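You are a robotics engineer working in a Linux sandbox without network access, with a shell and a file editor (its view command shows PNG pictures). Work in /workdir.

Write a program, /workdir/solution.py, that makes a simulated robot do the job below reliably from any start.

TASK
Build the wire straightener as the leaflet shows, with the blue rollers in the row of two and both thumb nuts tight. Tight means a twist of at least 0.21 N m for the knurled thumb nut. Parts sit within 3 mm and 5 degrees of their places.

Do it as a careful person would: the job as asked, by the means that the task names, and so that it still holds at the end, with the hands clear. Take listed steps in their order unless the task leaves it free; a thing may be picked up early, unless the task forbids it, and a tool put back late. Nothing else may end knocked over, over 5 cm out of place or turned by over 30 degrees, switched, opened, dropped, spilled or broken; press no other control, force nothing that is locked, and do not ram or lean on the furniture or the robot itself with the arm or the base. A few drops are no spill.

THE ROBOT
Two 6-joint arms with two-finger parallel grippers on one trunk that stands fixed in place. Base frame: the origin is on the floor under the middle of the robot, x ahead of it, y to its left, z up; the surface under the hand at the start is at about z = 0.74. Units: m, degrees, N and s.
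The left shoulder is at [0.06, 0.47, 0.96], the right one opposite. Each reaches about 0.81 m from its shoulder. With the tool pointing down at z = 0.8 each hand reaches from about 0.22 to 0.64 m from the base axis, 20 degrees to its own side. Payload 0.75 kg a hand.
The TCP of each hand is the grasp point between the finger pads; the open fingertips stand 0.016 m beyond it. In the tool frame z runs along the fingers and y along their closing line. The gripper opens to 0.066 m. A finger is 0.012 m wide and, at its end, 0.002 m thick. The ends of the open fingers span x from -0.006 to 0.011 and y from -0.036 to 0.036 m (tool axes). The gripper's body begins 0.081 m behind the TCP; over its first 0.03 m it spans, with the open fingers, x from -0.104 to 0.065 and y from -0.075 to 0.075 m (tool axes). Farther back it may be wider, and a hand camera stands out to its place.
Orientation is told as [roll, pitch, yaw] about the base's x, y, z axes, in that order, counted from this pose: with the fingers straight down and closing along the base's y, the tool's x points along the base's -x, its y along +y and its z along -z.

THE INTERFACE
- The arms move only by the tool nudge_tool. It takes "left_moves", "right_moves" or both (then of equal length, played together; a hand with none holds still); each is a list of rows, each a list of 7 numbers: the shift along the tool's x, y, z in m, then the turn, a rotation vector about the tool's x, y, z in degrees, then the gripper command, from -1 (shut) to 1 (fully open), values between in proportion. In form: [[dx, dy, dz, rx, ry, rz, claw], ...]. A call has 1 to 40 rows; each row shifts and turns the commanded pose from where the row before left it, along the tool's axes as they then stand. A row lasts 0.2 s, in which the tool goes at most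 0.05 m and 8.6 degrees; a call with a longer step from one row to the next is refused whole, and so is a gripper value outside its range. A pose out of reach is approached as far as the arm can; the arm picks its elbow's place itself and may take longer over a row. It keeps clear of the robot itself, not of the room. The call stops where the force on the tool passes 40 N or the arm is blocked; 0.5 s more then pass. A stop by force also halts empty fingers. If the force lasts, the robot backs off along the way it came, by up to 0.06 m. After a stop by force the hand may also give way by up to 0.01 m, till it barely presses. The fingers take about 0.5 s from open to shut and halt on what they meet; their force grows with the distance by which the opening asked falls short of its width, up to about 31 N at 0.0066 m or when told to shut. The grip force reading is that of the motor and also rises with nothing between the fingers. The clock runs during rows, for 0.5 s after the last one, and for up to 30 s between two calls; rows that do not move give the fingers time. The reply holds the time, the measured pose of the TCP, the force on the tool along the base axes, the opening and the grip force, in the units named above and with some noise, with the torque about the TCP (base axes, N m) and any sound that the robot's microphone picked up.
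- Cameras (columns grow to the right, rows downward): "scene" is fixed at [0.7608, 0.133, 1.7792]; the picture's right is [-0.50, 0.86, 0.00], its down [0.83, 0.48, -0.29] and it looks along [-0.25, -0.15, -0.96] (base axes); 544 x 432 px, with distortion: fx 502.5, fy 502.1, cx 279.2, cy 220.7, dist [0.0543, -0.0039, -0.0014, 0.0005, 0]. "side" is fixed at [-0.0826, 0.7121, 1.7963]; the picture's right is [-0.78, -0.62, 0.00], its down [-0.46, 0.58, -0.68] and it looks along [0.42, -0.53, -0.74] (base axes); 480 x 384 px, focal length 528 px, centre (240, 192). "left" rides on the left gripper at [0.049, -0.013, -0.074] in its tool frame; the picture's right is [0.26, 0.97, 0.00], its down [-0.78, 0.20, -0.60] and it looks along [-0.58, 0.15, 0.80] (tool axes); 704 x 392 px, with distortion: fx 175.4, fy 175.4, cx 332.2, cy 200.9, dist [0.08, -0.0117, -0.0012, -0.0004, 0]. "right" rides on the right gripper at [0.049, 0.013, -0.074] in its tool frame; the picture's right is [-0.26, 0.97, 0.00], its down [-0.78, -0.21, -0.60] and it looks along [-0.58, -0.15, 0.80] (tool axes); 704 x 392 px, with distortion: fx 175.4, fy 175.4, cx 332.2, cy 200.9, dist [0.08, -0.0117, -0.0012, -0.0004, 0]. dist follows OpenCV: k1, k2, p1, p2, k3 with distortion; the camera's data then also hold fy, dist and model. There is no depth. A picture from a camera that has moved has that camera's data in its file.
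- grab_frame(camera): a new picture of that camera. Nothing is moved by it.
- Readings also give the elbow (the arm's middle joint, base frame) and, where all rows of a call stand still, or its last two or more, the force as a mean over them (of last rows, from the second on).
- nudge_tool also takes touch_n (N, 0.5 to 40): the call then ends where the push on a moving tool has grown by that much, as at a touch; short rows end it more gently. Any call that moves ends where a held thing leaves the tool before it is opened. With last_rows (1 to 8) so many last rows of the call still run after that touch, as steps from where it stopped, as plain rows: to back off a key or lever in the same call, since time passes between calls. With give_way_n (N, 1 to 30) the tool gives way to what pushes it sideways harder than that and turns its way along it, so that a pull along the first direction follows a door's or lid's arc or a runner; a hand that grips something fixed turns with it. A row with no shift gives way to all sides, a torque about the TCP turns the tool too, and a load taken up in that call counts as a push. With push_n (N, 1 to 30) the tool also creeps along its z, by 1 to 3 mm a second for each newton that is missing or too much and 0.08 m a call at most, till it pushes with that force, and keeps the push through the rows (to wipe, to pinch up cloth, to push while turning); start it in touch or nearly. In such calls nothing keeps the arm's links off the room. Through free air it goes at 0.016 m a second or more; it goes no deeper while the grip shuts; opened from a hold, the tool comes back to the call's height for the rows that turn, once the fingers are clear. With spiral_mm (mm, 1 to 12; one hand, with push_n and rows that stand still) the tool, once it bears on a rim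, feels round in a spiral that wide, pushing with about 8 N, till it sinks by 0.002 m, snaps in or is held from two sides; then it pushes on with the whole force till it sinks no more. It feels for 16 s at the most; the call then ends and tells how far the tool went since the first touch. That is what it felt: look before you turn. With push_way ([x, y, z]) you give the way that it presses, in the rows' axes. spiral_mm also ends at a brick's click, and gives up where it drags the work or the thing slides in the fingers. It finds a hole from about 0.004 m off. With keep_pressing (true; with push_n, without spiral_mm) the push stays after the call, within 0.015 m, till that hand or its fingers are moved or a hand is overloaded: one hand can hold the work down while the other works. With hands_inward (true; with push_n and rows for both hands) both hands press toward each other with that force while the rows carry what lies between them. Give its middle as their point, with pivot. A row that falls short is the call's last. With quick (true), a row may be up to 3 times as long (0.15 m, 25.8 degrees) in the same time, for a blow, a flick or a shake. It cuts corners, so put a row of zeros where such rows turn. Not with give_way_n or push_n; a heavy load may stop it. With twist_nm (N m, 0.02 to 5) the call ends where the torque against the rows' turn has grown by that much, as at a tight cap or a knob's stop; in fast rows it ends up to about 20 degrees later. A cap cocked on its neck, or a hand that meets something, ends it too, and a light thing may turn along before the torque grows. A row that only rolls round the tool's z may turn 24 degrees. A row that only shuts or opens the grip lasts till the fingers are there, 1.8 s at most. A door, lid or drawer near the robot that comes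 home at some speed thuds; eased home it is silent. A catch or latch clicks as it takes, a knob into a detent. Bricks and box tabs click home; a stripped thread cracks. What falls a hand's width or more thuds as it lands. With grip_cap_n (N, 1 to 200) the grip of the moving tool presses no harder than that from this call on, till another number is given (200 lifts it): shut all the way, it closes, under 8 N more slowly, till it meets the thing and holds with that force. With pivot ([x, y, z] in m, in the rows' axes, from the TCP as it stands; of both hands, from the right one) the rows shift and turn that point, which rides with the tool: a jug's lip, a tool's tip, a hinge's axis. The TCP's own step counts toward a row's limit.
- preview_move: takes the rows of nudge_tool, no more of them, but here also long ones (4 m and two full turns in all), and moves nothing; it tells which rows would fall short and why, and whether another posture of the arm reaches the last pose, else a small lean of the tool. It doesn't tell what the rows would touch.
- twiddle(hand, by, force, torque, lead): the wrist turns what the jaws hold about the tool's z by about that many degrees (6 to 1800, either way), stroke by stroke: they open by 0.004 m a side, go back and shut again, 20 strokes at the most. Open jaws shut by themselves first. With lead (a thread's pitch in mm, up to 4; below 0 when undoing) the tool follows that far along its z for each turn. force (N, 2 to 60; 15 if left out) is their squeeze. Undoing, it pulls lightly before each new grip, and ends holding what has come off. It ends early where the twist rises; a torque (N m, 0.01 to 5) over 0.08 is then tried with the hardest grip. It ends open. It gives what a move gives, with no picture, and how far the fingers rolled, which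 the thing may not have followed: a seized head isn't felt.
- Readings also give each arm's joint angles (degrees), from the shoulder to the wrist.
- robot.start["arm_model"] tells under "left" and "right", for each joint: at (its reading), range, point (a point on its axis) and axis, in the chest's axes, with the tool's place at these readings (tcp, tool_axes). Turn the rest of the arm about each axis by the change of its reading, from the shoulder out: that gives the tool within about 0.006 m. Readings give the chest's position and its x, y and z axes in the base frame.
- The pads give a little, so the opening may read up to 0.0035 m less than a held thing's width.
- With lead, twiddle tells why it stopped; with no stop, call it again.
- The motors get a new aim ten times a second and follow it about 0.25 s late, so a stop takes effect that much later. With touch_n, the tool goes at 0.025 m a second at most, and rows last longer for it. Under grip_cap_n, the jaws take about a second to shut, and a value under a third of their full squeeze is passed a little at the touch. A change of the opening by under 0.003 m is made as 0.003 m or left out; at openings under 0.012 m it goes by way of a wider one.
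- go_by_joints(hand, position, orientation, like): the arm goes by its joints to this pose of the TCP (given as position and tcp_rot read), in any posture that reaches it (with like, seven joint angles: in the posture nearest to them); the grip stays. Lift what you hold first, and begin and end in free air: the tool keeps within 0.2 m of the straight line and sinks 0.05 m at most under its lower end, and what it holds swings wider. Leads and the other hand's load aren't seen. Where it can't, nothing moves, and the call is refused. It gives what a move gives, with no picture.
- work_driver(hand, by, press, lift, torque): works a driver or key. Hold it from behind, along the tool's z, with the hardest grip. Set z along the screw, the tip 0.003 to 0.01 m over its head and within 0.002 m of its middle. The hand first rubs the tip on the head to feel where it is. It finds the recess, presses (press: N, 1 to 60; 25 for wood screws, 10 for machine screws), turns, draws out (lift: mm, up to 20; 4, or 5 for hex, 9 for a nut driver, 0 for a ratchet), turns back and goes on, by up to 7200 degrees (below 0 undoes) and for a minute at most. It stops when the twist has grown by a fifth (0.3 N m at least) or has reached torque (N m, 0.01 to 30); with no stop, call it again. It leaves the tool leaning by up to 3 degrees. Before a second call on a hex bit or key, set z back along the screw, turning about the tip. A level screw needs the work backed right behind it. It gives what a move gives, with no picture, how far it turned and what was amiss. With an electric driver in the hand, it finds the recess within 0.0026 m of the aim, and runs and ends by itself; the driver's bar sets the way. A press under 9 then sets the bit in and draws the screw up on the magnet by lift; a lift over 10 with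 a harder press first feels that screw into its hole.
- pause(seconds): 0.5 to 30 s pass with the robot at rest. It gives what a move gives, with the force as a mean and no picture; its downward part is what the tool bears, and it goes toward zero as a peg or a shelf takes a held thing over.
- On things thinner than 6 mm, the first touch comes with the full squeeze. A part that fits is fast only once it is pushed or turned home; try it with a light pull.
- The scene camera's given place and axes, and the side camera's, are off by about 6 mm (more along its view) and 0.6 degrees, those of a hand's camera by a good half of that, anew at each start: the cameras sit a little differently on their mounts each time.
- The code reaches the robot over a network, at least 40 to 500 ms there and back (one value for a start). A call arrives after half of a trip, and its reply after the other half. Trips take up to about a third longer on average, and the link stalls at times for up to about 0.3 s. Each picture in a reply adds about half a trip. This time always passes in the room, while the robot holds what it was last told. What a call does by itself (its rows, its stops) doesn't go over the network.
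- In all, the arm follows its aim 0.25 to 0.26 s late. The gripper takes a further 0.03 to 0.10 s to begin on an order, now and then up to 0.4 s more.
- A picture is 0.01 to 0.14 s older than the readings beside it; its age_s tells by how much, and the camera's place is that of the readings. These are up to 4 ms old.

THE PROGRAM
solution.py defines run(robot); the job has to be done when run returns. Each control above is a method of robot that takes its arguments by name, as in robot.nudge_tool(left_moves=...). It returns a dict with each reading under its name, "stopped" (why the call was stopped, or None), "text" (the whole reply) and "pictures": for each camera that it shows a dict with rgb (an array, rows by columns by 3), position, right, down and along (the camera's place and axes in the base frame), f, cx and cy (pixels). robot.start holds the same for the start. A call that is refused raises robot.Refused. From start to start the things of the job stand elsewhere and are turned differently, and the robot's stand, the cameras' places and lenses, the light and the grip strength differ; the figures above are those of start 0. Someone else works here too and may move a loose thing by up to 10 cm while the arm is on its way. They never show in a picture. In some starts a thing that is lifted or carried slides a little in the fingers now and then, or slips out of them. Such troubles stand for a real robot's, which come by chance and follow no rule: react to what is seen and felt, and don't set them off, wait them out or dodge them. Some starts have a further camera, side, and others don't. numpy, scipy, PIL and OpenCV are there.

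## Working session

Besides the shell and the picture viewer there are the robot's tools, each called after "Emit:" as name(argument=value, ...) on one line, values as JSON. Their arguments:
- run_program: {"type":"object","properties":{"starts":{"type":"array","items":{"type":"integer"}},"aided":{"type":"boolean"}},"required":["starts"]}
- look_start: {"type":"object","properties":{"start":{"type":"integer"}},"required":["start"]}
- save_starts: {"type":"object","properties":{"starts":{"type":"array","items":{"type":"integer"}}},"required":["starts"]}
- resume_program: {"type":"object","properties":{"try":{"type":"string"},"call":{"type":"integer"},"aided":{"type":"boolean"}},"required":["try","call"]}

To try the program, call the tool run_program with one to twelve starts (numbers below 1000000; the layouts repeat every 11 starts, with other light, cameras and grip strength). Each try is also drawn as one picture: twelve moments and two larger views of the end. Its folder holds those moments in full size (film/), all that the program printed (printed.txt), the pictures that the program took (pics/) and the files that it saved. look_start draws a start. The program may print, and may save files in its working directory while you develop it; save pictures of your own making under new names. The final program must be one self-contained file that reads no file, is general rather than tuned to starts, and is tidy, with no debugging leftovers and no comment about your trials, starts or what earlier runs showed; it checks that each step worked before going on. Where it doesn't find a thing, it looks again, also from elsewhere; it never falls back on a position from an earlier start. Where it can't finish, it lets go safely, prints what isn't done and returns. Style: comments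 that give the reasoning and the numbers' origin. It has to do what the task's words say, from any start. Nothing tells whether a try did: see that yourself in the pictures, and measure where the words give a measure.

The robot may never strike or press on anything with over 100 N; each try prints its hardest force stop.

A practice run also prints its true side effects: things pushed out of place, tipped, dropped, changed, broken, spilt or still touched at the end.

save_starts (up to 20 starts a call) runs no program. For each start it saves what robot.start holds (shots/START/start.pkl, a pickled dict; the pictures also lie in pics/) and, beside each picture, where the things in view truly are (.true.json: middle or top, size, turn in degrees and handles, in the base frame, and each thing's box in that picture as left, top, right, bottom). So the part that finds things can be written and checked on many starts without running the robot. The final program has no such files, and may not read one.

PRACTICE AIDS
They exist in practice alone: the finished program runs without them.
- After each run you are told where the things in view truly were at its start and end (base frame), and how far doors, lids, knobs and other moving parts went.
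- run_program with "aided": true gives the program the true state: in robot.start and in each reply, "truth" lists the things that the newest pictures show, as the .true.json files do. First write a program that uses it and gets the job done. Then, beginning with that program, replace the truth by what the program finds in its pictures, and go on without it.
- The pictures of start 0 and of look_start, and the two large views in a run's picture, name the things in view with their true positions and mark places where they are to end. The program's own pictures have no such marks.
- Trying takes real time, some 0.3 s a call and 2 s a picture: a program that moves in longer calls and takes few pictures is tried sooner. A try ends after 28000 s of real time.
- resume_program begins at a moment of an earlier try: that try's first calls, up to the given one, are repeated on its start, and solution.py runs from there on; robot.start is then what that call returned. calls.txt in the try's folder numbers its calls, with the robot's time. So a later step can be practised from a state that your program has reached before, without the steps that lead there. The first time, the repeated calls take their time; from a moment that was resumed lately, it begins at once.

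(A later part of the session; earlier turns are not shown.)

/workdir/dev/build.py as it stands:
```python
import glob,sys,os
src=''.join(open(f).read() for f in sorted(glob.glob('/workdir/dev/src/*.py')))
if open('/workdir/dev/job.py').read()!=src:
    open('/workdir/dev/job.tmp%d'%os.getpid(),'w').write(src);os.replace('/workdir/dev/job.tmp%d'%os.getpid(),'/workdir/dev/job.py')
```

Emit:
run_program(starts=[68,69,70,71,72,73,74,75,76,77,78,79])

```text
start 68: the program ran to its end; ended at 1929 s after 1016 calls; force stops 0; side effects: none; picture: runs/027_start68/film.png
truly, at the start (base frame, m): straightener base middle [0.556, 0.005, 0.77], turned 8.0 degrees; steel axle middle [0.633, 0.491, 0.762], turned -171.0 degrees; flanged bronze bush middle [0.417, 0.308, 0.768], turned -58.0 degrees; white guide roller middle [0.454, -0.141, 0.766], turned -62.0 degrees; steel axle middle [0.643, 0.389, 0.762], turned 93.0 degrees; flanged bronze bush middle [0.615, 0.183, 0.749], turned -166.0 degrees; white guide roller middle [0.465, -0.199, 0.766], turned 174.0 degrees; steel axle middle [0.548, 0.326, 0.768], turned -18.0 degrees; flanged bronze bush middle [0.365, 0.383, 0.749], turned -78.0 degrees; white guide roller middle [0.53, -0.268, 0.766], turned 53.0 degrees; steel axle middle [0.463, 0.492, 0.762], turned -84.0 degrees; flanged bronze bush middle [0.418, 0.234, 0.768], turned 157.0 degrees; blue guide roller middle [0.529, -0.198, 0.766], turned -74.0 degrees; steel axle middle [0.565, 0.228, 0.768], turned 139.0 degrees; flanged bronze bush middle [0.518, 0.164, 0.749], turned -175.0 degrees; blue guide roller middle [0.381, -0.102, 0.748], turned -162.0 degrees
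truly, at the end (base frame, m): straightener base middle [0.273, -0.036, 0.77], turned 86.0 degrees; steel axle middle [0.286, -0.064, 0.768], turned 124.0 degrees; flanged bronze bush middle [0.286, -0.064, 0.772], turned -152.0 degrees; white guide roller middle [0.254, -0.091, 0.773], turned 41.0 degrees; steel axle middle [0.261, 0.021, 0.768], turned 44.0 degrees; flanged bronze bush middle [0.261, 0.021, 0.772], turned -82.0 degrees; white guide roller middle [0.257, -0.035, 0.773], turned -55.0 degrees; steel axle middle [0.254, -0.09, 0.768], turned -62.0 degrees; flanged bronze bush middle [0.258, -0.035, 0.772], turned 153.0 degrees; white guide roller middle [0.261, 0.021, 0.773], turned 110.0 degrees; steel axle middle [0.258, -0.035, 0.768], turned -148.0 degrees; flanged bronze bush middle [0.254, -0.091, 0.772], turned 80.0 degrees; blue guide roller middle [0.286, -0.064, 0.773], turned -152.0 degrees; steel axle middle [0.289, -0.009, 0.768], turned 104.0 degrees; flanged bronze bush middle [0.289, -0.009, 0.772], turned -35.0 degrees; blue guide roller middle [0.29, -0.009, 0.773], turned 118.0 degrees
The straightener is built and both thumb nuts are tight.

start 69: the program ran to its end; ended at 2307 s after 1385 calls; force stops 0; side effects: none; picture: runs/027_start69/film.png
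truly, at the start (base frame, m): straightener base middle [0.552, -0.052, 0.77], turned 168.0 degrees; steel axle middle [0.419, 0.389, 0.762], turned 94.0 degrees; flanged bronze bush middle [0.625, 0.104, 0.75], turned 175.0 degrees; white guide roller middle [0.455, -0.169, 0.748], turned -11.0 degrees; steel axle middle [0.642, 0.326, 0.762], turned 41.0 degrees; flanged bronze bush middle [0.405, 0.124, 0.75], turned 103.0 degrees; white guide roller middle [0.468, -0.295, 0.766], turned 173.0 degrees; steel axle middle [0.58, 0.394, 0.762], turned 7.0 degrees; flanged bronze bush middle [0.642, 0.152, 0.75], turned -165.0 degrees; white guide roller middle [0.531, -0.375, 0.766], turned 27.0 degrees; steel axle middle [0.588, 0.073, 0.748], turned 8.0 degrees; flanged bronze bush middle [0.624, 0.194, 0.768], turned 2.0 degrees; blue guide roller middle [0.532, -0.295, 0.766], turned -75.0 degrees; steel axle middle [0.643, 0.273, 0.762], turned 102.0 degrees; flanged bronze bush middle [0.645, 0.39, 0.749], turned -52.0 degrees; blue guide roller middle [0.393, -0.215, 0.748], turned 26.0 degrees
truly, at the end (base frame, m): straightener base middle [0.377, -0.109, 0.77], turned -167.0 degrees; steel axle middle [0.401, -0.089, 0.768], turned 108.0 degrees; flanged bronze bush middle [0.381, -0.124, 0.772], turned -154.0 degrees; white guide roller middle [0.326, -0.136, 0.773], turned -74.0 degrees; steel axle middle [0.381, -0.124, 0.768], turned 25.0 degrees; flanged bronze bush middle [0.326, -0.136, 0.772], turned 79.0 degrees; white guide roller middle [0.381, -0.124, 0.773], turned 140.0 degrees; steel axle middle [0.326, -0.136, 0.768], turned -21.0 degrees; flanged bronze bush middle [0.347, -0.1, 0.772], turned 104.0 degrees; white guide roller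 middle [0.435, -0.112, 0.773], turned 71.0 degrees; steel axle middle [0.347, -0.101, 0.768], turned -43.0 degrees; flanged bronze bush middle [0.435, -0.112, 0.772], turned -46.0 degrees; blue guide roller middle [0.401, -0.088, 0.773], turned 165.0 degrees; steel axle middle [0.435, -0.112, 0.768], turned 24.0 degrees; flanged bronze bush middle [0.401, -0.088, 0.772], turned -159.0 degrees; blue guide roller middle [0.347, -0.101, 0.773], turned 98.0 degrees
The straightener is built and both thumb nuts are tight.

start 70: the program ran to its end; ended at 1565 s after 911 calls; force stops 0; side effects: none; picture: runs/027_start70/film.png
truly, at the start (base frame, m): straightener base middle [0.484, 0.08, 0.77], turned 165.0 degrees; steel axle middle [0.64, 0.432, 0.762], turned 125.0 degrees; flanged bronze bush middle [0.565, 0.392, 0.768], turned 109.0 degrees; white guide roller middle [0.451, -0.039, 0.748], turned -45.0 degrees; steel axle middle [0.603, 0.473, 0.748], turned 146.0 degrees; flanged bronze bush middle [0.657, 0.273, 0.75], turned -90.0 degrees; white guide roller middle [0.474, -0.265, 0.766], turned 172.0 degrees; steel axle middle [0.652, 0.189, 0.751], turned 75.0 degrees; flanged bronze bush middle [0.531, 0.303, 0.768], turned -66.0 degrees; white guide roller middle [0.544, -0.414, 0.766], turned -88.0 degrees; steel axle middle [0.417, 0.431, 0.762], turned -63.0 degrees; flanged bronze bush middle [0.539, 0.444, 0.75], turned 37.0 degrees; blue guide roller middle [0.537, -0.241, 0.766], turned -30.0 degrees; steel axle middle [0.47, 0.442, 0.762], turned 143.0 degrees; flanged bronze bush middle [0.457, 0.206, 0.768], turned 151.0 degrees; blue guide roller middle [0.472, -0.161, 0.766], turned 67.0 degrees
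truly, at the end (base frame, m): straightener base middle [0.274, -0.058, 0.77], turned -92.0 degrees; steel axle middle [0.287, -0.114, 0.768], turned 46.0 degrees; flanged bronze bush middle [0.287, -0.114, 0.772], turned 16.0 degrees; white guide roller middle [0.286, -0.114, 0.773], turned -107.0 degrees; steel axle middle [0.26, -0.029, 0.768], turned 13.0 degrees; flanged bronze bush middle [0.291, -0.002, 0.772], turned 140.0 degrees; white guide roller middle [0.288, -0.058, 0.773], turned -100.0 degrees; steel axle middle [0.291, -0.002, 0.768], turned -81.0 degrees; flanged bronze bush middle [0.258, -0.085, 0.772], turned -122.0 degrees; white guide roller middle [0.291, -0.002, 0.773], turned 15.0 degrees; steel axle middle [0.289, -0.058, 0.768], turned -65.0 degrees; flanged bronze bush middle [0.26, -0.029, 0.772], turned 65.0 degrees; blue guide roller middle [0.257, -0.085, 0.773], turned -92.0 degrees; steel axle middle [0.258, -0.085, 0.768], turned 123.0 degrees; flanged bronze bush middle [0.289, -0.058, 0.772], turned 119.0 degrees; blue guide roller middle [0.259, -0.029, 0.773], turned 4.0 degrees
The straightener is built and both thumb nuts are tight.

start 71: the program ran to its end; ended at 1514 s after 896 calls; force stops 0; side effects: none; picture: runs/027_start71/film.png
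truly, at the start (base frame, m): straightener base middle [0.546, -0.059, 0.77], turned 36.0 degrees; steel axle middle [0.56, 0.343, 0.762], turned 64.0 degrees; flanged bronze bush middle [0.491, 0.355, 0.749], turned 6.0 degrees; white guide roller middle [0.493, -0.193, 0.748], turned -78.0 degrees; steel axle middle [0.438, 0.224, 0.748], turned 52.0 degrees; flanged bronze bush middle [0.561, 0.166, 0.768], turned 6.0 degrees; white guide roller middle [0.444, -0.362, 0.748], turned 117.0 degrees; steel axle middle [0.713, 0.358, 0.748], turned -88.0 degrees; flanged bronze bush middle [0.614, 0.243, 0.768], turned 74.0 degrees; white guide roller middle [0.588, -0.431, 0.766], turned 53.0 degrees; steel axle middle [0.57, 0.031, 0.748], turned 149.0 degrees; flanged bronze bush middle [0.454, 0.101, 0.749], turned 43.0 degrees; blue guide roller middle [0.588, -0.361, 0.766], turned -75.0 degrees; steel axle middle [0.693, 0.194, 0.762], turned -112.0 degrees; flanged bronze bush middle [0.676, 0.29, 0.768], turned 39.0 degrees; blue guide roller middle [0.571, -0.237, 0.748], turned 47.0 degrees
truly, at the end (base frame, m): straightener base middle [0.374, -0.127, 0.77], turned 21.0 degrees; steel axle middle [0.405, -0.132, 0.768], turned 81.0 degrees; flanged bronze bush middle [0.369, -0.114, 0.772], turned 144.0 degrees; white guide roller middle [0.368, -0.114, 0.773], turned -72.0 degrees; steel axle middle [0.421, -0.094, 0.768], turned -94.0 degrees; flanged bronze bush middle [0.353, -0.151, 0.772], turned -50.0 degrees; white guide roller middle [0.316, -0.133, 0.773], turned 168.0 degrees; steel axle middle [0.369, -0.113, 0.768], turned -112.0 degrees; flanged bronze bush middle [0.421, -0.094, 0.772], turned 1.0 degrees; white guide roller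 middle [0.421, -0.094, 0.773], turned 118.0 degrees; steel axle middle [0.316, -0.133, 0.768], turned -126.0 degrees; flanged bronze bush middle [0.316, -0.133, 0.772], turned -53.0 degrees; blue guide roller middle [0.405, -0.132, 0.773], turned 81.0 degrees; steel axle middle [0.353, -0.151, 0.768], turned -170.0 degrees; flanged bronze bush middle [0.406, -0.132, 0.772], turned 40.0 degrees; blue guide roller middle [0.353, -0.152, 0.773], turned 67.0 degrees
The straightener is built and both thumb nuts are tight.

start 72: the program ran to its end; ended at 1906 s after 1104 calls; force stops 0; side effects: none; picture: runs/027_start72/film.png
truly, at the start (base frame, m): straightener base middle [0.527, 0.05, 0.77], turned 79.0 degrees; steel axle middle [0.517, 0.479, 0.768], turned -165.0 degrees; flanged bronze bush middle [0.392, 0.306, 0.749], turned 153.0 degrees; white guide roller middle [0.532, -0.125, 0.766], turned 158.0 degrees; steel axle middle [0.575, 0.207, 0.762], turned 151.0 degrees; flanged bronze bush middle [0.463, 0.511, 0.75], turned -4.0 degrees; white guide roller middle [0.468, -0.195, 0.766], turned 173.0 degrees; steel axle middle [0.437, 0.148, 0.762], turned -125.0 degrees; flanged bronze bush middle [0.411, 0.413, 0.768], turned 74.0 degrees; white guide roller middle [0.43, -0.363, 0.758], turned 6.0 degrees; steel axle middle [0.62, 0.206, 0.762], turned 19.0 degrees; flanged bronze bush middle [0.557, 0.388, 0.768], turned -13.0 degrees; blue guide roller middle [0.534, -0.363, 0.757], turned 81.0 degrees; steel axle middle [0.644, 0.267, 0.762], turned -144.0 degrees; flanged bronze bush middle [0.4, 0.362, 0.768], turned 140.0 degrees; blue guide roller middle [0.419, -0.13, 0.758], turned -55.0 degrees
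truly, at the end (base frame, m): straightener base middle [0.288, -0.048, 0.77], turned 95.0 degrees; steel axle middle [0.301, -0.018, 0.768], turned 126.0 degrees; flanged bronze bush middle [0.269, 0.007, 0.772], turned -138.0 degrees; white guide roller middle [0.278, -0.104, 0.773], turned -137.0 degrees; steel axle middle [0.269, 0.007, 0.768], turned 106.0 degrees; flanged bronze bush middle [0.301, -0.019, 0.772], turned 1.0 degrees; white guide roller middle [0.274, -0.049, 0.773], turned -47.0 degrees; steel axle middle [0.274, -0.049, 0.768], turned -132.0 degrees; flanged bronze bush middle [0.274, -0.049, 0.772], turned 16.0 degrees; white guide roller middle [0.269, 0.007, 0.773], turned -133.0 degrees; steel axle middle [0.306, -0.074, 0.768], turned -23.0 degrees; flanged bronze bush middle [0.278, -0.104, 0.772], turned -112.0 degrees; blue guide roller middle [0.306, -0.074, 0.773], turned -11.0 degrees; steel axle middle [0.278, -0.105, 0.768], turned 161.0 degrees; flanged bronze bush middle [0.306, -0.074, 0.772], turned 143.0 degrees; blue guide roller middle [0.301, -0.019, 0.773], turned -44.0 degrees
The straightener is built and both thumb nuts are tight.

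start 73: the program ran to its end; ended at 1499 s after 801 calls; force stops 0; side effects: none; picture: runs/027_start73/film.png
truly, at the start (base frame, m): straightener base middle [0.545, -0.066, 0.77], turned -91.0 degrees; steel axle middle [0.386, 0.261, 0.748], turned -86.0 degrees; flanged bronze bush middle [0.415, 0.156, 0.75], turned 147.0 degrees; white guide roller middle [0.438, -0.227, 0.766], turned 5.0 degrees; steel axle middle [0.42, 0.205, 0.762], turned -58.0 degrees; flanged bronze bush middle [0.565, 0.247, 0.768], turned 154.0 degrees; white guide roller middle [0.445, -0.306, 0.766], turned 87.0 degrees; steel axle middle [0.572, 0.427, 0.748], turned 140.0 degrees; flanged bronze bush middle [0.542, 0.184, 0.768], turned -18.0 degrees; white guide roller middle [0.527, -0.393, 0.766], turned -79.0 degrees; steel axle middle [0.641, 0.229, 0.762], turned -114.0 degrees; flanged bronze bush middle [0.464, 0.132, 0.768], turned 73.0 degrees; blue guide roller middle [0.532, -0.295, 0.766], turned -75.0 degrees; steel axle middle [0.644, 0.33, 0.762], turned 64.0 degrees; flanged bronze bush middle [0.635, 0.11, 0.75], turned 4.0 degrees; blue guide roller middle [0.386, -0.21, 0.748], turned -96.0 degrees
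truly, at the end (base frame, m): straightener base middle [0.37, -0.113, 0.77], turned -151.0 degrees; steel axle middle [0.387, -0.086, 0.768], turned -177.0 degrees; flanged bronze bush middle [0.338, -0.113, 0.772], turned 86.0 degrees; white guide roller middle [0.426, -0.1, 0.773], turned 79.0 degrees; steel axle middle [0.377, -0.126, 0.768], turned -140.0 degrees; flanged bronze bush middle [0.377, -0.126, 0.772], turned 152.0 degrees; white guide roller middle [0.377, -0.126, 0.773], turned 40.0 degrees; steel axle middle [0.338, -0.113, 0.768], turned 80.0 degrees; flanged bronze bush middle [0.426, -0.099, 0.772], turned -64.0 degrees; white guide roller middle [0.327, -0.152, 0.773], turned 9.0 degrees; steel axle middle [0.328, -0.153, 0.768], turned -177.0 degrees; flanged bronze bush middle [0.328, -0.152, 0.772], turned -49.0 degrees; blue guide roller middle [0.337, -0.113, 0.773], turned -47.0 degrees; steel axle middle [0.426, -0.099, 0.768], turned -28.0 degrees; flanged bronze bush middle [0.387, -0.086, 0.772], turned -28.0 degrees; blue guide roller middle [0.387, -0.087, 0.773], turned -23.0 degrees
The straightener is built and both thumb nuts are tight.

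start 74: the program ran to its end; ended at 2098 s after 1134 calls; force stops 0; side effects: none; picture: runs/027_start74/film.png
truly, at the start (base frame, m): straightener base middle [0.572, -0.054, 0.77], turned 130.0 degrees; steel axle middle [0.644, 0.285, 0.762], turned -46.0 degrees; flanged bronze bush middle [0.404, 0.292, 0.749], turned -89.0 degrees; white guide roller middle [0.534, -0.235, 0.766], turned 157.0 degrees; steel axle middle [0.509, 0.111, 0.762], turned 144.0 degrees; flanged bronze bush middle [0.594, 0.136, 0.768], turned 12.0 degrees; white guide roller middle [0.47, -0.305, 0.766], turned 172.0 degrees; steel axle middle [0.552, 0.425, 0.748], turned 144.0 degrees; flanged bronze bush middle [0.59, 0.336, 0.768], turned 6.0 degrees; white guide roller middle [0.533, -0.375, 0.766], turned 52.0 degrees; steel axle middle [0.595, 0.393, 0.762], turned 174.0 degrees; flanged bronze bush middle [0.549, 0.196, 0.768], turned -14.0 degrees; blue guide roller middle [0.531, -0.485, 0.758], turned 0.0 degrees; steel axle middle [0.644, 0.138, 0.762], turned -87.0 degrees; flanged bronze bush middle [0.462, 0.092, 0.75], turned -5.0 degrees; blue guide roller middle [0.421, -0.237, 0.758], turned 116.0 degrees
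truly, at the end (base frame, m): straightener base middle [0.368, -0.126, 0.77], turned -156.0 degrees; steel axle middle [0.426, -0.117, 0.768], turned -121.0 degrees; flanged bronze bush middle [0.337, -0.124, 0.772], turned 47.0 degrees; white guide roller middle [0.426, -0.117, 0.773], turned 137.0 degrees; steel axle middle [0.375, -0.14, 0.768], turned 169.0 degrees; flanged bronze bush middle [0.426, -0.117, 0.772], turned 38.0 degrees; white guide roller middle [0.374, -0.14, 0.773], turned -118.0 degrees; steel axle middle [0.337, -0.124, 0.768], turned 13.0 degrees; flanged bronze bush middle [0.323, -0.163, 0.772], turned -15.0 degrees; white guide roller middle [0.323, -0.163, 0.773], turned 136.0 degrees; steel axle middle [0.388, -0.101, 0.768], turned 171.0 degrees; flanged bronze bush middle [0.374, -0.14, 0.772], turned -91.0 degrees; blue guide roller middle [0.337, -0.124, 0.773], turned 24.0 degrees; steel axle middle [0.324, -0.163, 0.768], turned -122.0 degrees; flanged bronze bush middle [0.388, -0.101, 0.772], turned 32.0 degrees; blue guide roller middle [0.388, -0.101, 0.773], turned -127.0 degrees
The straightener is built and both thumb nuts are tight.

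start 75: the program ran to its end; ended at 1564 s after 790 calls; force stops 0; side effects: none; picture: runs/027_start75/film.png
truly, at the start (base frame, m): straightener base middle [0.517, 0.054, 0.77], turned 56.0 degrees; steel axle middle [0.429, 0.205, 0.762], turned 10.0 degrees; flanged bronze bush middle [0.537, 0.464, 0.768], turned -137.0 degrees; white guide roller middle [0.534, -0.118, 0.766], turned 160.0 degrees; steel axle middle [0.416, 0.483, 0.762], turned 43.0 degrees; flanged bronze bush middle [0.433, 0.42, 0.768], turned -153.0 degrees; white guide roller middle [0.472, -0.19, 0.766], turned 175.0 degrees; steel axle middle [0.639, 0.49, 0.762], turned 64.0 degrees; flanged bronze bush middle [0.55, 0.35, 0.768], turned 41.0 degrees; white guide roller middle [0.541, -0.289, 0.766], turned 159.0 degrees; steel axle middle [0.636, 0.178, 0.748], turned -30.0 degrees; flanged bronze bush middle [0.594, 0.355, 0.768], turned -141.0 degrees; blue guide roller middle [0.543, -0.353, 0.758], turned 1.0 degrees; steel axle middle [0.644, 0.421, 0.762], turned 4.0 degrees; flanged bronze bush middle [0.431, 0.276, 0.768], turned 159.0 degrees; blue guide roller middle [0.403, -0.095, 0.748], turned -94.0 degrees
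truly, at the end (base frame, m): straightener base middle [0.347, -0.108, 0.77], turned 53.0 degrees; steel axle middle [0.376, -0.095, 0.768], turned -71.0 degrees; flanged bronze bush middle [0.375, -0.095, 0.772], turned 114.0 degrees; white guide roller middle [0.3, -0.143, 0.773], turned -132.0 degrees; steel axle middle [0.335, -0.099, 0.768], turned 51.0 degrees; flanged bronze bush middle [0.369, -0.054, 0.772], turned 110.0 degrees; white guide roller middle [0.335, -0.098, 0.773], turned -88.0 degrees; steel axle middle [0.342, -0.139, 0.768], turned -49.0 degrees; flanged bronze bush middle [0.301, -0.143, 0.772], turned -56.0 degrees; white guide roller middle [0.369, -0.054, 0.773], turned 137.0 degrees; steel axle middle [0.369, -0.054, 0.768], turned 63.0 degrees; flanged bronze bush middle [0.342, -0.139, 0.772], turned -165.0 degrees; blue guide roller middle [0.342, -0.139, 0.773], turned -123.0 degrees; steel axle middle [0.301, -0.143, 0.768], turned -79.0 degrees; flanged bronze bush middle [0.335, -0.099, 0.772], turned 63.0 degrees; blue guide roller middle [0.375, -0.094, 0.773], turned -162.0 degrees
The straightener is built and both thumb nuts are tight.

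start 76: the program ran to its end; ended at 1990 s after 1071 calls; force stops 0; side effects: none; picture: runs/027_start76/film.png
truly, at the start (base frame, m): straightener base middle [0.548, 0.001, 0.77], turned 0.0 degrees; steel axle middle [0.575, 0.35, 0.768], turned -180.0 degrees; flanged bronze bush middle [0.529, 0.227, 0.768], turned 179.0 degrees; white guide roller middle [0.506, -0.165, 0.748], turned -143.0 degrees; steel axle middle [0.554, 0.106, 0.762], turned -74.0 degrees; flanged bronze bush middle [0.636, 0.399, 0.749], turned -16.0 degrees; white guide roller middle [0.462, -0.285, 0.766], turned 5.0 degrees; steel axle middle [0.538, 0.395, 0.762], turned -23.0 degrees; flanged bronze bush middle [0.483, 0.223, 0.768], turned 7.0 degrees; white guide roller middle [0.529, -0.475, 0.758], turned -178.0 degrees; steel axle middle [0.673, 0.283, 0.748], turned -90.0 degrees; flanged bronze bush middle [0.433, 0.342, 0.768], turned -169.0 degrees; blue guide roller middle [0.537, -0.297, 0.766], turned -76.0 degrees; steel axle middle [0.639, 0.2, 0.762], turned 116.0 degrees; flanged bronze bush middle [0.463, 0.294, 0.768], turned -114.0 degrees; blue guide roller middle [0.436, -0.151, 0.748], turned -69.0 degrees
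truly, at the end (base frame, m): straightener base middle [0.361, -0.113, 0.77], turned 31.0 degrees; steel axle middle [0.305, -0.129, 0.768], turned 154.0 degrees; flanged bronze bush middle [0.305, -0.129, 0.772], turned 168.0 degrees; white guide roller middle [0.305, -0.13, 0.773], turned 173.0 degrees; steel axle middle [0.392, -0.111, 0.768], turned -52.0 degrees; flanged bronze bush middle [0.401, -0.071, 0.772], turned -116.0 degrees; white guide roller middle [0.401, -0.071, 0.773], turned -37.0 degrees; steel axle middle [0.353, -0.1, 0.768], turned -24.0 degrees; flanged bronze bush middle [0.353, -0.1, 0.772], turned -63.0 degrees; white guide roller middle [0.352, -0.1, 0.773], turned -162.0 degrees; steel axle middle [0.401, -0.071, 0.768], turned 177.0 degrees; flanged bronze bush middle [0.345, -0.14, 0.772], turned -92.0 degrees; blue guide roller middle [0.392, -0.112, 0.773], turned -30.0 degrees; steel axle middle [0.345, -0.14, 0.768], turned 61.0 degrees; flanged bronze bush middle [0.392, -0.112, 0.772], turned 114.0 degrees; blue guide roller middle [0.345, -0.14, 0.773], turned 81.0 degrees
The straightener is built and both thumb nuts are tight.

start 77: the program ran to its end; ended at 1254 s after 738 calls; force stops 0; side effects: none; picture: runs/027_start77/film.png
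truly, at the start (base frame, m): straightener base middle [0.504, -0.013, 0.77], turned -74.0 degrees; steel axle middle [0.576, 0.393, 0.762], turned -8.0 degrees; flanged bronze bush middle [0.444, 0.262, 0.768], turned 22.0 degrees; white guide roller middle [0.532, -0.225, 0.766], turned 158.0 degrees; steel axle middle [0.644, 0.267, 0.762], turned -125.0 degrees; flanged bronze bush middle [0.438, 0.371, 0.768], turned 150.0 degrees; white guide roller middle [0.432, -0.269, 0.766], turned -94.0 degrees; steel axle middle [0.641, 0.198, 0.762], turned 25.0 degrees; flanged bronze bush middle [0.587, 0.187, 0.768], turned 121.0 degrees; white guide roller middle [0.532, -0.365, 0.766], turned 53.0 degrees; steel axle middle [0.643, 0.39, 0.762], turned 133.0 degrees; flanged bronze bush middle [0.558, 0.144, 0.768], turned 68.0 degrees; blue guide roller middle [0.496, -0.293, 0.766], turned -153.0 degrees; steel axle middle [0.673, 0.157, 0.748], turned 78.0 degrees; flanged bronze bush middle [0.415, 0.199, 0.75], turned -53.0 degrees; blue guide roller middle [0.45, -0.191, 0.766], turned 46.0 degrees
truly, at the end (base frame, m): straightener base middle [0.341, -0.108, 0.77], turned -129.0 degrees; steel axle middle [0.388, -0.074, 0.768], turned 16.0 degrees; flanged bronze bush middle [0.312, -0.119, 0.772], turned -77.0 degrees; white guide roller middle [0.353, -0.117, 0.773], turned 165.0 degrees; steel axle middle [0.312, -0.12, 0.768], turned -172.0 degrees; flanged bronze bush middle [0.388, -0.074, 0.772], turned 66.0 degrees; white guide roller middle [0.388, -0.073, 0.773], turned -13.0 degrees; steel axle middle [0.318, -0.16, 0.768], turned -44.0 degrees; flanged bronze bush middle [0.317, -0.16, 0.772], turned 97.0 degrees; white guide roller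 middle [0.317, -0.16, 0.773], turned 149.0 degrees; steel axle middle [0.353, -0.117, 0.768], turned 79.0 degrees; flanged bronze bush middle [0.353, -0.117, 0.772], turned 30.0 degrees; blue guide roller middle [0.312, -0.12, 0.773], turned -177.0 degrees; steel axle middle [0.348, -0.076, 0.768], turned 40.0 degrees; flanged bronze bush middle [0.347, -0.077, 0.772], turned -108.0 degrees; blue guide roller middle [0.347, -0.077, 0.773], turned 81.0 degrees
The straightener is built and both thumb nuts are tight.

start 78: the program ran to its end; ended at 1531 s after 913 calls; force stops 0; side effects: none; picture: runs/027_start78/film.png
truly, at the start (base frame, m): straightener base middle [0.56, -0.006, 0.77], turned 19.0 degrees; steel axle middle [0.578, 0.338, 0.768], turned -178.0 degrees; flanged bronze bush middle [0.626, 0.24, 0.768], turned -30.0 degrees; white guide roller middle [0.531, -0.185, 0.757], turned -175.0 degrees; steel axle middle [0.565, 0.388, 0.762], turned -100.0 degrees; flanged bronze bush middle [0.519, 0.222, 0.768], turned -121.0 degrees; white guide roller middle [0.523, -0.263, 0.766], turned 97.0 degrees; steel axle middle [0.395, 0.118, 0.748], turned -126.0 degrees; flanged bronze bush middle [0.417, 0.368, 0.75], turned 154.0 degrees; white guide roller middle [0.539, -0.373, 0.766], turned 51.0 degrees; steel axle middle [0.672, 0.297, 0.748], turned -101.0 degrees; flanged bronze bush middle [0.565, 0.194, 0.768], turned -43.0 degrees; blue guide roller middle [0.534, -0.448, 0.766], turned -166.0 degrees; steel axle middle [0.417, 0.303, 0.762], turned -10.0 degrees; flanged bronze bush middle [0.628, 0.347, 0.768], turned 102.0 degrees; blue guide roller middle [0.463, -0.201, 0.766], turned -78.0 degrees
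truly, at the end (base frame, m): straightener base middle [0.366, -0.129, 0.77], turned 26.0 degrees; steel axle middle [0.348, -0.155, 0.768], turned 79.0 degrees; flanged bronze bush middle [0.31, -0.14, 0.772], turned -78.0 degrees; white guide roller middle [0.41, -0.091, 0.773], turned 75.0 degrees; steel axle middle [0.398, -0.131, 0.768], turned -91.0 degrees; flanged bronze bush middle [0.398, -0.131, 0.772], turned -64.0 degrees; white guide roller middle [0.36, -0.116, 0.773], turned 153.0 degrees; steel axle middle [0.41, -0.091, 0.768], turned 74.0 degrees; flanged bronze bush middle [0.36, -0.116, 0.772], turned -105.0 degrees; white guide roller middle [0.31, -0.14, 0.773], turned 152.0 degrees; steel axle middle [0.36, -0.116, 0.768], turned 101.0 degrees; flanged bronze bush middle [0.348, -0.155, 0.772], turned -153.0 degrees; blue guide roller middle [0.348, -0.155, 0.773], turned 175.0 degrees; steel axle middle [0.31, -0.14, 0.768], turned 60.0 degrees; flanged bronze bush middle [0.41, -0.091, 0.772], turned 39.0 degrees; blue guide roller middle [0.398, -0.13, 0.773], turned 111.0 degrees
The straightener is built and both thumb nuts are tight.

start 79: the program ran to its end; ended at 1145 s after 705 calls; force stops 0; side effects: none; picture: runs/027_start79/film.png
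truly, at the start (base frame, m): straightener base middle [0.556, 0.005, 0.77], turned 8.0 degrees; steel axle middle [0.633, 0.491, 0.762], turned -171.0 degrees; flanged bronze bush middle [0.417, 0.308, 0.768], turned -58.0 degrees; white guide roller middle [0.454, -0.141, 0.766], turned -62.0 degrees; steel axle middle [0.643, 0.389, 0.762], turned 93.0 degrees; flanged bronze bush middle [0.615, 0.183, 0.749], turned -166.0 degrees; white guide roller middle [0.465, -0.199, 0.766], turned 174.0 degrees; steel axle middle [0.548, 0.326, 0.768], turned -18.0 degrees; flanged bronze bush middle [0.365, 0.383, 0.749], turned -78.0 degrees; white guide roller middle [0.53, -0.268, 0.766], turned 53.0 degrees; steel axle middle [0.463, 0.492, 0.762], turned -84.0 degrees; flanged bronze bush middle [0.418, 0.234, 0.768], turned 157.0 degrees; blue guide roller middle [0.529, -0.198, 0.766], turned -74.0 degrees; steel axle middle [0.565, 0.228, 0.768], turned 139.0 degrees; flanged bronze bush middle [0.518, 0.164, 0.749], turned -175.0 degrees; blue guide roller middle [0.381, -0.102, 0.748], turned -162.0 degrees
truly, at the end (base frame, m): straightener base middle [0.367, -0.089, 0.77], turned 39.0 degrees; steel axle middle [0.398, -0.083, 0.768], turned 97.0 degrees; flanged bronze bush middle [0.398, -0.083, 0.772], turned -170.0 degrees; white guide roller middle [0.313, -0.112, 0.773], turned 7.0 degrees; white guide roller middle [0.4, -0.042, 0.773], turned -102.0 degrees; white guide roller middle [0.357, -0.077, 0.773], turned 92.0 degrees; flanged bronze bush middle [0.355, -0.118, 0.772], turned -177.0 degrees; blue guide roller middle [0.398, -0.083, 0.773], turned 10.0 degrees; blue guide roller middle [0.355, -0.119, 0.773], turned 71.0 degrees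; red top plate middle [0.364, -0.086, 0.796], turned 41.0 degrees; knurled thumb nut middle [0.466, -0.266, 0.765], turned -89.0 degrees; knurled thumb nut middle [0.477, -0.326, 0.765], turned -89.0 degrees; duster middle [0.521, -0.484, 0.757], its own corners [[0.585, -0.554, 0.741], [0.621, -0.477, 0.749], [0.43, -0.439, 0.741], [0.459, -0.576, 0.741]], 27% lying open; black parts board middle [0.502, 0.319, 0.749], turned -80.0 degrees; black parts board middle [0.528, -0.223, 0.752], turned -89.0 degrees
Stopped: the base was not found
Not done: fitting 1 x white roller, fitting 1 x top plate, fitting 2 x thumb nut.
```

```bash
cd /workdir; grep -v ' sight \| part \|towing\|== cp' runs/027_start79/notes.txt | tail -70 | cut -c1-200; grep -c MISS runs/027_*/notes.txt
```

```text
481 t830 hold 0.65 [-0.2 -0.2  2.4] [ 0.2  1.7 -0. ]
481 t830 hover [-0.4  1.5 -0.8] 1.70
484 t836 peck 26 [-0.  -0.4 28.5] [ 0.8  1.1 15.7]
486 t839 peck 17.00 [ 0.1 -0.4 20.8] [ 0.5 -0.4  5.6]
487 t841 down [ 0.3 -0.4 -1.3]
491 t845 seated white [ 0.   0.3 11. ] 0.82 0.45 0.06
497 t852 seated white [0.3 0.3 0.3] 2.09 0.64 0.16
497 t852 plan white [ 450.1 -140.7  766.2] 1.30 True 1.08 right -0.00 True
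499 t857 again white [ 449.9 -141.9  768.8] [-0.1 -1.1  2.6] 1.16 0.91 0.83
503 t863 gripped 34 [0.6 0.2 1. ]
505 t867 hold 0.67 [-0.7 -0.3  3. ] [ 0.1  1.5 -0. ]
505 t867 hover [-0.1 -0.3 -4.4] 1.70
509 t873 peck 26 [ 0.6  0.3 28.6] [-0.3 -1.8 13.7]
514 t880 peck 17.00 [-0.4 -0.7 20.2] [-0.  -0.4  4.8]
515 t882 down [ 0.2 -0.7 -1.1]
519 t886 seated white [-0.2 -0.1  4.1] 0.75 0.61 -0.18
525 t892 seated white [0.7 0.8 0.3] 1.94 0.64 0.13
525 t892 plan blue [ 524.7 -198.8  766. ] 0.74 True 1.61 right -0.00 True
527 t896 again blue [ 525.  -199.6  767.2] [ 0.3 -0.7  1.2] 0.73 0.80 0.85
529 t900 gripped 35 [ 0.1  0.7 -0.2]
531 t905 hold 0.74 [ 0.3 -0.1  1.9] [-0.7  0.4  0. ]
531 t905 hover [-1.1 -1.  -1.7] 1.04
536 t912 peck 26 [ 0.5  1.1 28.9] [ 0.   0.2 14.2]
538 t916 peck 17.00 [ 0.3  0.5 19.8] [-1.5 -1.1  4.9]
539 t917 down [-0.3  0.2 -1. ]
543 t922 seated blue [-0.7  0.4  0.6] 0.94 0.84 0.71
543 t922 plan blue [ 340.  -291.2  747.8] 0.00 True 1.68 right -20 True
545 t928 again blue [ 339.9 -291.6  749.6] [-0.2 -0.4  1.8] 0.02 0.92 0.80
551 t936 gripped 35 [-2.1  0.4  0.5]
553 t941 hold 0.83 [ 0.4  0.1 -0.2] [-0.1  0.  -0. ]
553 t941 hover [0.2 0.5 1.2] 0.68
557 t947 peck 26 [-0.1  0.2 29.2] [-1.9 -1.6 14.4]
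562 t954 peck 17.00 [ 0.9  0.7 20.9] [ 1.4  2.4 17.1]
567 t961 peck 17.00 [ 0.3  0.7 20.1] [-0.1 -1.7  5.4]
568 t963 down [0.2 0.4 0.1]
572 t968 seated blue [-0.  -0.1  1.4] 0.20 0.88 0.76
572 t968 plan plate [ 592.3 -222.   768.8] 0.50 True 0.52 right -12.00 True
574 t971 again plate [ 592.1 -223.4  772.6] [-0.2 -1.4  3.8] 0.34 0.91 0.98
579 t978 gripped 52 [-0.5  0.9  1. ]
   !! 580 stopped in row 16 (right hand): the held thing left the tool; the commanded pose is now the measured one stopped in row 16 (right hand): the held thing left the tool; the commanded pose is n
580 t982 MISS the top plate slipped out of the fingers [ 469.9 -154.1  825.4]
594 t995 again nut [ 462.5 -267.4  765.4] [ 1.  -1.1 -0. ] 0.79 0.94 0.66
601 t1002 seated plate [-0.5  0.9  1.2] 0.65 0.20 -0.08
607 t1012 plate [ 496.9 -164.6  762.8] 1.92 1.91
607 t1012 plan plate [ 496.9 -164.6  762.8] 1.92 True 1.97 right -0.00 True
609 t1015 again plate [ 497.5 -165.3  764.6] [ 0.6 -0.7  1.8] 1.16 0.87 0.98
614 t1023 gripped 52 [0.4 0.3 0.7]
616 t1027 hold 0.89 [ 0.9 -0.4  2.4] [-0.6 -0.1 -0.1]
616 t1027 hover [-0.  -1.8 -4.6] 0.54
   !! 620 stopped in row 3 (right hand): the held thing left the tool; the commanded pose is now the measured one stopped in row 3 (right hand): the held thing left the tool; the commanded pose is now
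620 t1033 MISS the top plate slipped out of the fingers [365.  -91.5 806.4]
627 t1040 seated plate [ 0.3  0.1 17.2] 1.05 0.28 0.82
634 t1047 seated white [ 0.1 -0.4  0. ] 0.46 0.14 -0.01
643 t1058 base 0.72 [370. -93. 758.] 40
654 t1076 base 0.22 [358. -81. 758.] 40
704 t1140 base 0.27 [364. -90. 758.] 40
STOPPED the base was not found 
  File "/workdir/dev/frozen/job.py", line 2185, in check_place
    return self.take_stock(arm, place, expected=False)
           ~~~~~~~~~~~~~~~^^^^^^^^^^^^^^^^^^^^^^^^^^^^
  File "/workdir/dev/frozen/job.py", line 2169, in take_stock
    part, high = self.inspect(arm, place, expected)
                 ~~~~~~~~~~~~^^^^^^^^^^^^^^^^^^^^^^
  File "/workdir/dev/frozen/job.py", line 2160, in inspect
    self.find_base_again()
    ~~~~~~~~~~~~~~~~~~~~^^
  File "/workdir/dev/frozen/job.py", line 1520, in find_base_again
    raise Trouble('the base was not found')
job.Trouble: the base was not found

runs/027_start68/notes.txt:1
runs/027_start69/notes.txt:6
runs/027_start70/notes.txt:0
runs/027_start71/notes.txt:2
runs/027_start72/notes.txt:3
runs/027_start73/notes.txt:1
runs/027_start74/notes.txt:4
runs/027_start75/notes.txt:0
runs/027_start76/notes.txt:4
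runs/027_start77/notes.txt:0
runs/027_start78/notes.txt:2
runs/027_start79/notes.txt:2
```

View /workdir/runs/027_start79/film.png

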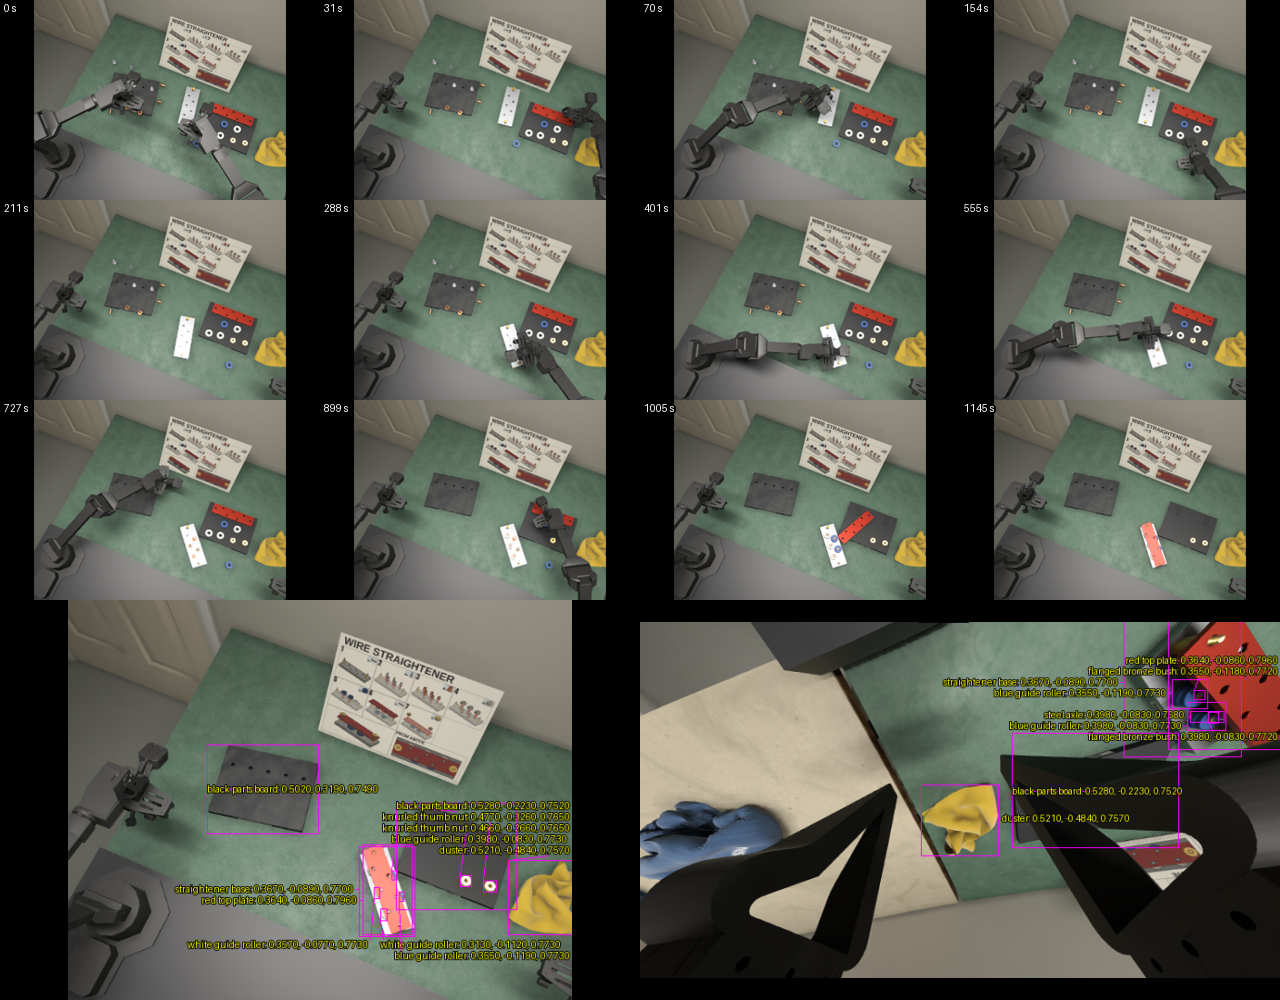

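```bash
cd /workdir/dev; cat devjob.py util.py; grep -n ' sight ' ../runs/027_start79/notes.txt | tail -42 | cut -c1-120
```

```text
import sys,pickle,time
sys.path.insert(0,'/workdir/dev')
import job
from job import *
np.set_printoptions(suppress=True,linewidth=200,precision=1)
LOG=[]
OUT=[None]
def say(*w):
    if OUT[0] is None: return print(*w)
    print(*w,file=OUT[0],flush=True)
class Counted:
    def __init__(s, robot, n=0): s.__dict__.update(robot=robot, n=n, start=robot.start, Refused=robot.Refused, last=robot.start, t=0)
    def __getattr__(s, name):
        def call(**k):
            s.n += 1
            s.last = r = getattr(s.robot, name)(**k)
            s.t = r.get('time_s', s.t)
            if (r.get('stopped') and 'torque grew' not in r['stopped']) or 'out of reach' in r.get('text',''): say('   !!', s.n, r.get('stopped'), extra(r)[:200])
            return r
        return call
def extra(r): return ' | '.join(l for l in r['text'].split('\n') if not l.startswith(('left_', 'right_', 'chest', 'time_s')) and 'joints allow' not in l)
def fmt(w):
    if isinstance(w,(float,np.floating)): return '%.2f'%w if abs(w)<20 else '%.0f'%w
    return str(w)
def note(self,*w): say('%d t%.0f'%(self.robot.n,self.robot.t),*map(fmt,w))
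Workplace.note=note
_look=Arm.look
def look(self):
    v=_look(self);v.n=self.robot.n;v.truth=self.robot.last.get('truth')
    LOG.append(dict(n=v.n,side=self.side,gap=self.gap,truth=v.truth,x=self.cal.x.copy(),held=self.held and (self.held.kind,self.held.p,self.held.R)));return v
Arm.look=look
def _red(self): return (_shape,(next((k for k,s in SHAPES.items() if s is self),None) or self.rounds,))
def _shape(k): return SHAPES[k] if isinstance(k,str) else Shape(k,step=.02)
Shape.__reduce__=_red
def save(name,w):
    r=w.robot;w.robot=None
    for a in w.arms.values(): a.robot=None
    pickle.dump((r.n,w),open(name+'.pkl','wb'));w.robot=r
    for a in w.arms.values(): a.robot=r
    pickle.dump(LOG,open('log.pkl','wb'))
def load(path,robot=None):
    n,w=pickle.load(open(path,'rb'))
    if robot:
        w.robot=Counted(robot,n)
        for a in w.arms.values(): a.robot=w.robot
    return w
def note(self,*w):
    if w[0]=='checkpoint':
        save('cp%d'%self.robot.n,self);say('== cp',self.robot.n,'t%.0f'%self.robot.t,'fitted',len(self.fitted),'cpu %.0f'%time.process_time());return
    say('%d t%.0f'%(self.robot.n,self.robot.t),*map(fmt,w))
Workplace.note=note
def devrun(robot,resume=None,stop=None):
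    import traceback
    OUT[0]=open('notes.txt','w')
    w=load(resume,robot) if resume else Builder(Counted(robot))
    if resume:
        w.__dict__.setdefault('to_check',[])
    if stop:
        op=Builder.open_places
        Builder.open_places=lambda self:[] if len(self.fitted)>=stop else op(self)
    try:
        if not resume: w.survey()
        w.build()
    except (Trouble,Miss,robot.Refused) as e: print('Stopped:',e);say('STOPPED',e,traceback.format_exc()[-600:])
    except Exception as e: print('CRASH',traceback.format_exc()[-500:]);say(traceback.format_exc());save('end',w);return
    w.finish();save('end',w)
MOVES=[]
_learn=Servo.learn
def learn(self,q,ways,error):
    MOVES.append(dict(side=self.side,q=q,ways=ways,error=error,aim=self.aim_for(q,ways),x=self.x.copy(),origin=self.origin));_learn(self,q,ways,error)
Servo.learn=learn
_save=save
def save(name,w): _save(name,w);pickle.dump(MOVES,open('moves.pkl','wb'))
def chaos(seed,P=dict(axle=.15,bush=.15,white=.22,blue=.27,plate=.4,nut=.25)):
    """Practice only: let parts fall on the way to their seats."""
    rng=np.random.default_rng(seed);_line_up=Builder.line_up;_send=Arm.send;state=dict(on=None,n={})
    def line_up(self,arm,place):
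        k=arm.held.kind
        if rng.random()<P[k]*.6**state['n'].get(k,0) and arm.load.distance(self.base.p)>.06: state['on']=arm
        try: return _line_up(self,arm,place)
        finally: state['on']=None
    def send(self,rows,**o):
        if state['on'] is not self or len(rows)<8: return _send(self,rows,**o)
        state['on']=None;k=int(rng.integers(4,min(len(rows),37)));kind=self.held.kind;state['n'][kind]=state['n'].get(kind,0)+1
        rows=[list(r) for r in rows[:k+3]];opened=(self.gap+.008)/.033-1
        for r in rows[k:]: r[6]=min(opened,1)
        self.take(self.robot.nudge_tool(**{self.side+'_moves':rows}));self.aim=self.servo.restart(self.q)
        lost,self.held=self.load,None;say('   CHAOS',self.robot.n,kind,k,lost.p*1e3)
        raise Miss(f'the {NAME[kind]} slipped out of the fingers',lost.p)
    Builder.line_up=line_up;Arm.send=send
import os,sys,json,glob,pickle,time
sys.path.insert(0,'/workdir');sys.path.insert(0,'/workdir/dev')
import build
from job import *
from mont import mont
np.set_printoptions(suppress=True,linewidth=200,precision=2)
def picture(png):
    d=json.load(open(png[:-4]+'.json'));d['rgb']=cv2.imread(png)[...,::-1].copy();return d
def draw(view,things,box=None,s=3,size=50,others=(),gamma=.75):
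    if box is None:
        u=view.pixel(things[0].p).astype(int);box=(u[0]-size,u[1]-size,u[0]+size,u[1]+size)
    M=np.array([[s,0,-box[0]*s],[0,s,-box[1]*s]],float)
    im=cv2.warpAffine(np.ascontiguousarray(view.rgb[...,::-1]),M,(int((box[2]-box[0])*s),int((box[3]-box[1])*s)),flags=cv2.INTER_CUBIC)
    im=(255*(im/255.)**gamma).astype(np.uint8)
    for t in things:
        X,T=visible_edges(t,view,others)
        for u in (view.pixel(X)-box[:2])*s:
            if 0<=u[0]<im.shape[1]-1 and 0<=u[1]<im.shape[0]-1: im[int(u[1]):int(u[1])+2,int(u[0]):int(u[0])+2]=(255,0,255)
    return im
def label(im,t,y=12): cv2.putText(im,str(t),(2,y),0,.42,(0,255,255),1);return im
def old_views(run,pkl):
    import core
    old=pickle.load(open(pkl,'rb'))[0];cal=Calibration();cal.x,cal.P=old.x.copy(),old.P.copy();cal.x[[12,40]]+=.001
    L=[l for l in pickle.load(open(f'/workdir/runs/{run}/log.pkl','rb')) if l['kind']=='pic']
    F=sorted(f for f in glob.glob(f'/workdir/runs/{run}/pics/*.png') if not os.path.basename(f).startswith('000'))[-len(L):]
    V=[]
    for l,f in zip(L,F):
        v=View(picture(f),l['side'],l['gap']).place(cal);v.tag,v.name,v.truth=l['tag'],os.path.basename(f)[:3],l['truth'];V.append(v)
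    return cal,V
import devjob
from devjob import load
np.set_printoptions(suppress=True,linewidth=200,precision=1)
class Off:
    n=0;t=0
def views_of(run,cal=None,keep=lambda l:True):
    L=pickle.load(open(f'/workdir/runs/{run}/log.pkl','rb'));F=sorted(f for f in glob.glob(f'/workdir/runs/{run}/pics/*.png') if not os.path.basename(f).startswith('000') and f.endswith(('left.png','right.png')));F.sort(key=lambda f:int(os.path.basename(f).split('_')[0]))
    V=[]
    for l,f in zip(L,F[-len(L):]):
        if not keep(l): continue
        c=cal
        if c is None: c=Calibration();c.x=l['x']
        v=View(picture(f),l['side'],l['gap']).place(c);v.n,v.truth,v.file,v.logged=l['n'],l['truth'],f,l;V.append(v)
    return V
KIND={'steel axle':'axle','flanged bronze bush':'bush','white guide roller':'white','blue guide roller':'blue','straightener base':'base'}
STARTS=[11,1,13,3,26,27,6,29,8,9,10]
378:525 t892 sight base 124 175 2.78 [ 0.2 -0.1  0.9]
379:525 t892 sight base 111 155 0.98 [ 0.3 -0.3  0.4]
386:531 t905 sight base 156 207 2.48 [ 0.2  0.1 -0.5]
391:543 t922 sight base 172 230 1.41 [ 0.2 -0.1 -0.4]
398:553 t941 sight base 174 243 6.56 [ 0.2  0.7 -0.1]
404:572 t968 sight base 199 272 3.47 [-0.1  0.5  0.1]
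415:601 t1002 sight base 120 151 0.63 [-0.3 -0.2 -0. ]
416:601 t1002 sight base 114 153 1.22 [ 0.2 -0.   0.5]
417:601 t1002 sight base 114 149 0.66 [ 0.  -0.1  0.4]
425:616 t1027 sight base 30 43 0.95 [-0.2  0.2 -0.1]
430:627 t1040 sight base 55 156 4.20 [ 0. -0.  1.]
431:627 t1040 sight base 45 153 0.89 [ 0.4 -0.2  0.2]
432:627 t1040 sight base 57 149 0.73 [-0.1 -0.  -0.1]
434:634 t1047 sight base 27 127 0.13 [ 0.  -0.1 -0.1]
435:634 t1047 sight base 35 130 0.14 [ 0.1  0.1 -0.1]
436:634 t1047 sight base 44 125 1.87 [0.6 0.1 0.3]
438:641 t1054 sight base 48 155 0.05 [-0.  -0.1 -0. ]
439:641 t1054 sight base 44 165 0.15 [ 0.1 -0.1  0.1]
440:641 t1054 sight base 53 162 0.17 [ 0.1 -0.1  0.1]
442:645 t1062 sight base 89 227 19.77 [30.3 42.2 -0.1]
443:647 t1065 sight base 12.72 160 0.94 [-0.4  0.6  0. ]
444:649 t1068 sight base 7.03 241 1.29 [-0.3 -0.5  0.5]
445:651 t1073 sight base 28 180 6.86 [ 1.3 -1.1  0.4]
446:653 t1076 sight base 11.51 237 0.89 [-0.4  0.5  0.1]
448:663 t1093 sight left 159 165 11.94 [-1.5 -0.1  0.2]
449:665 t1095 sight left 83 94 4.42 [-0.9 -0.3 -0.5]
450:667 t1097 sight left 9.71 10 0.39 [-0.3  0.3 -0.1]
451:669 t1100 sight left 30 31 4.08 [-1.   0.2 -0.3]
452:671 t1101 sight left 80 80 3.28 [-0.9  0.4  0.1]
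453:673 t1104 sight left 149 162 3.44 [-0.7  0.7  0. ]
454:675 t1106 sight left 175 184 1.26 [-0.6 -0.3  0. ]
455:677 t1108 sight left 83 83 0.40 [-0.2  0.2 -0.1]
456:679 t1110 sight left 0.00 0 0.00 [0. 0. 0.]
457:682 t1117 sight right 10.00 10 0.32 [0.3 0.2 0.1]
458:684 t1119 sight right 58 59 2.03 [0.1 0.6 0.1]
459:686 t1122 sight right 92 126 4.54 [-0.4  0.3 -0.9]
460:688 t1124 sight right 162 177 7.68 [ 0.6 -0.6 -1.3]
461:690 t1126 sight right 93 93 3.31 [-0.1 -0.  -0.9]
462:692 t1128 sight right 50 50 2.64 [ 0.5 -0.1  0.1]
463:694 t1130 sight right 48 48 2.24 [ 0.2  0.5 -0.1]
464:696 t1132 sight right 63 66 5.00 [-1.1  0.2 -0.3]
465:698 t1134 sight right 140 156 4.16 [-0.2  0.  -1.1]
```

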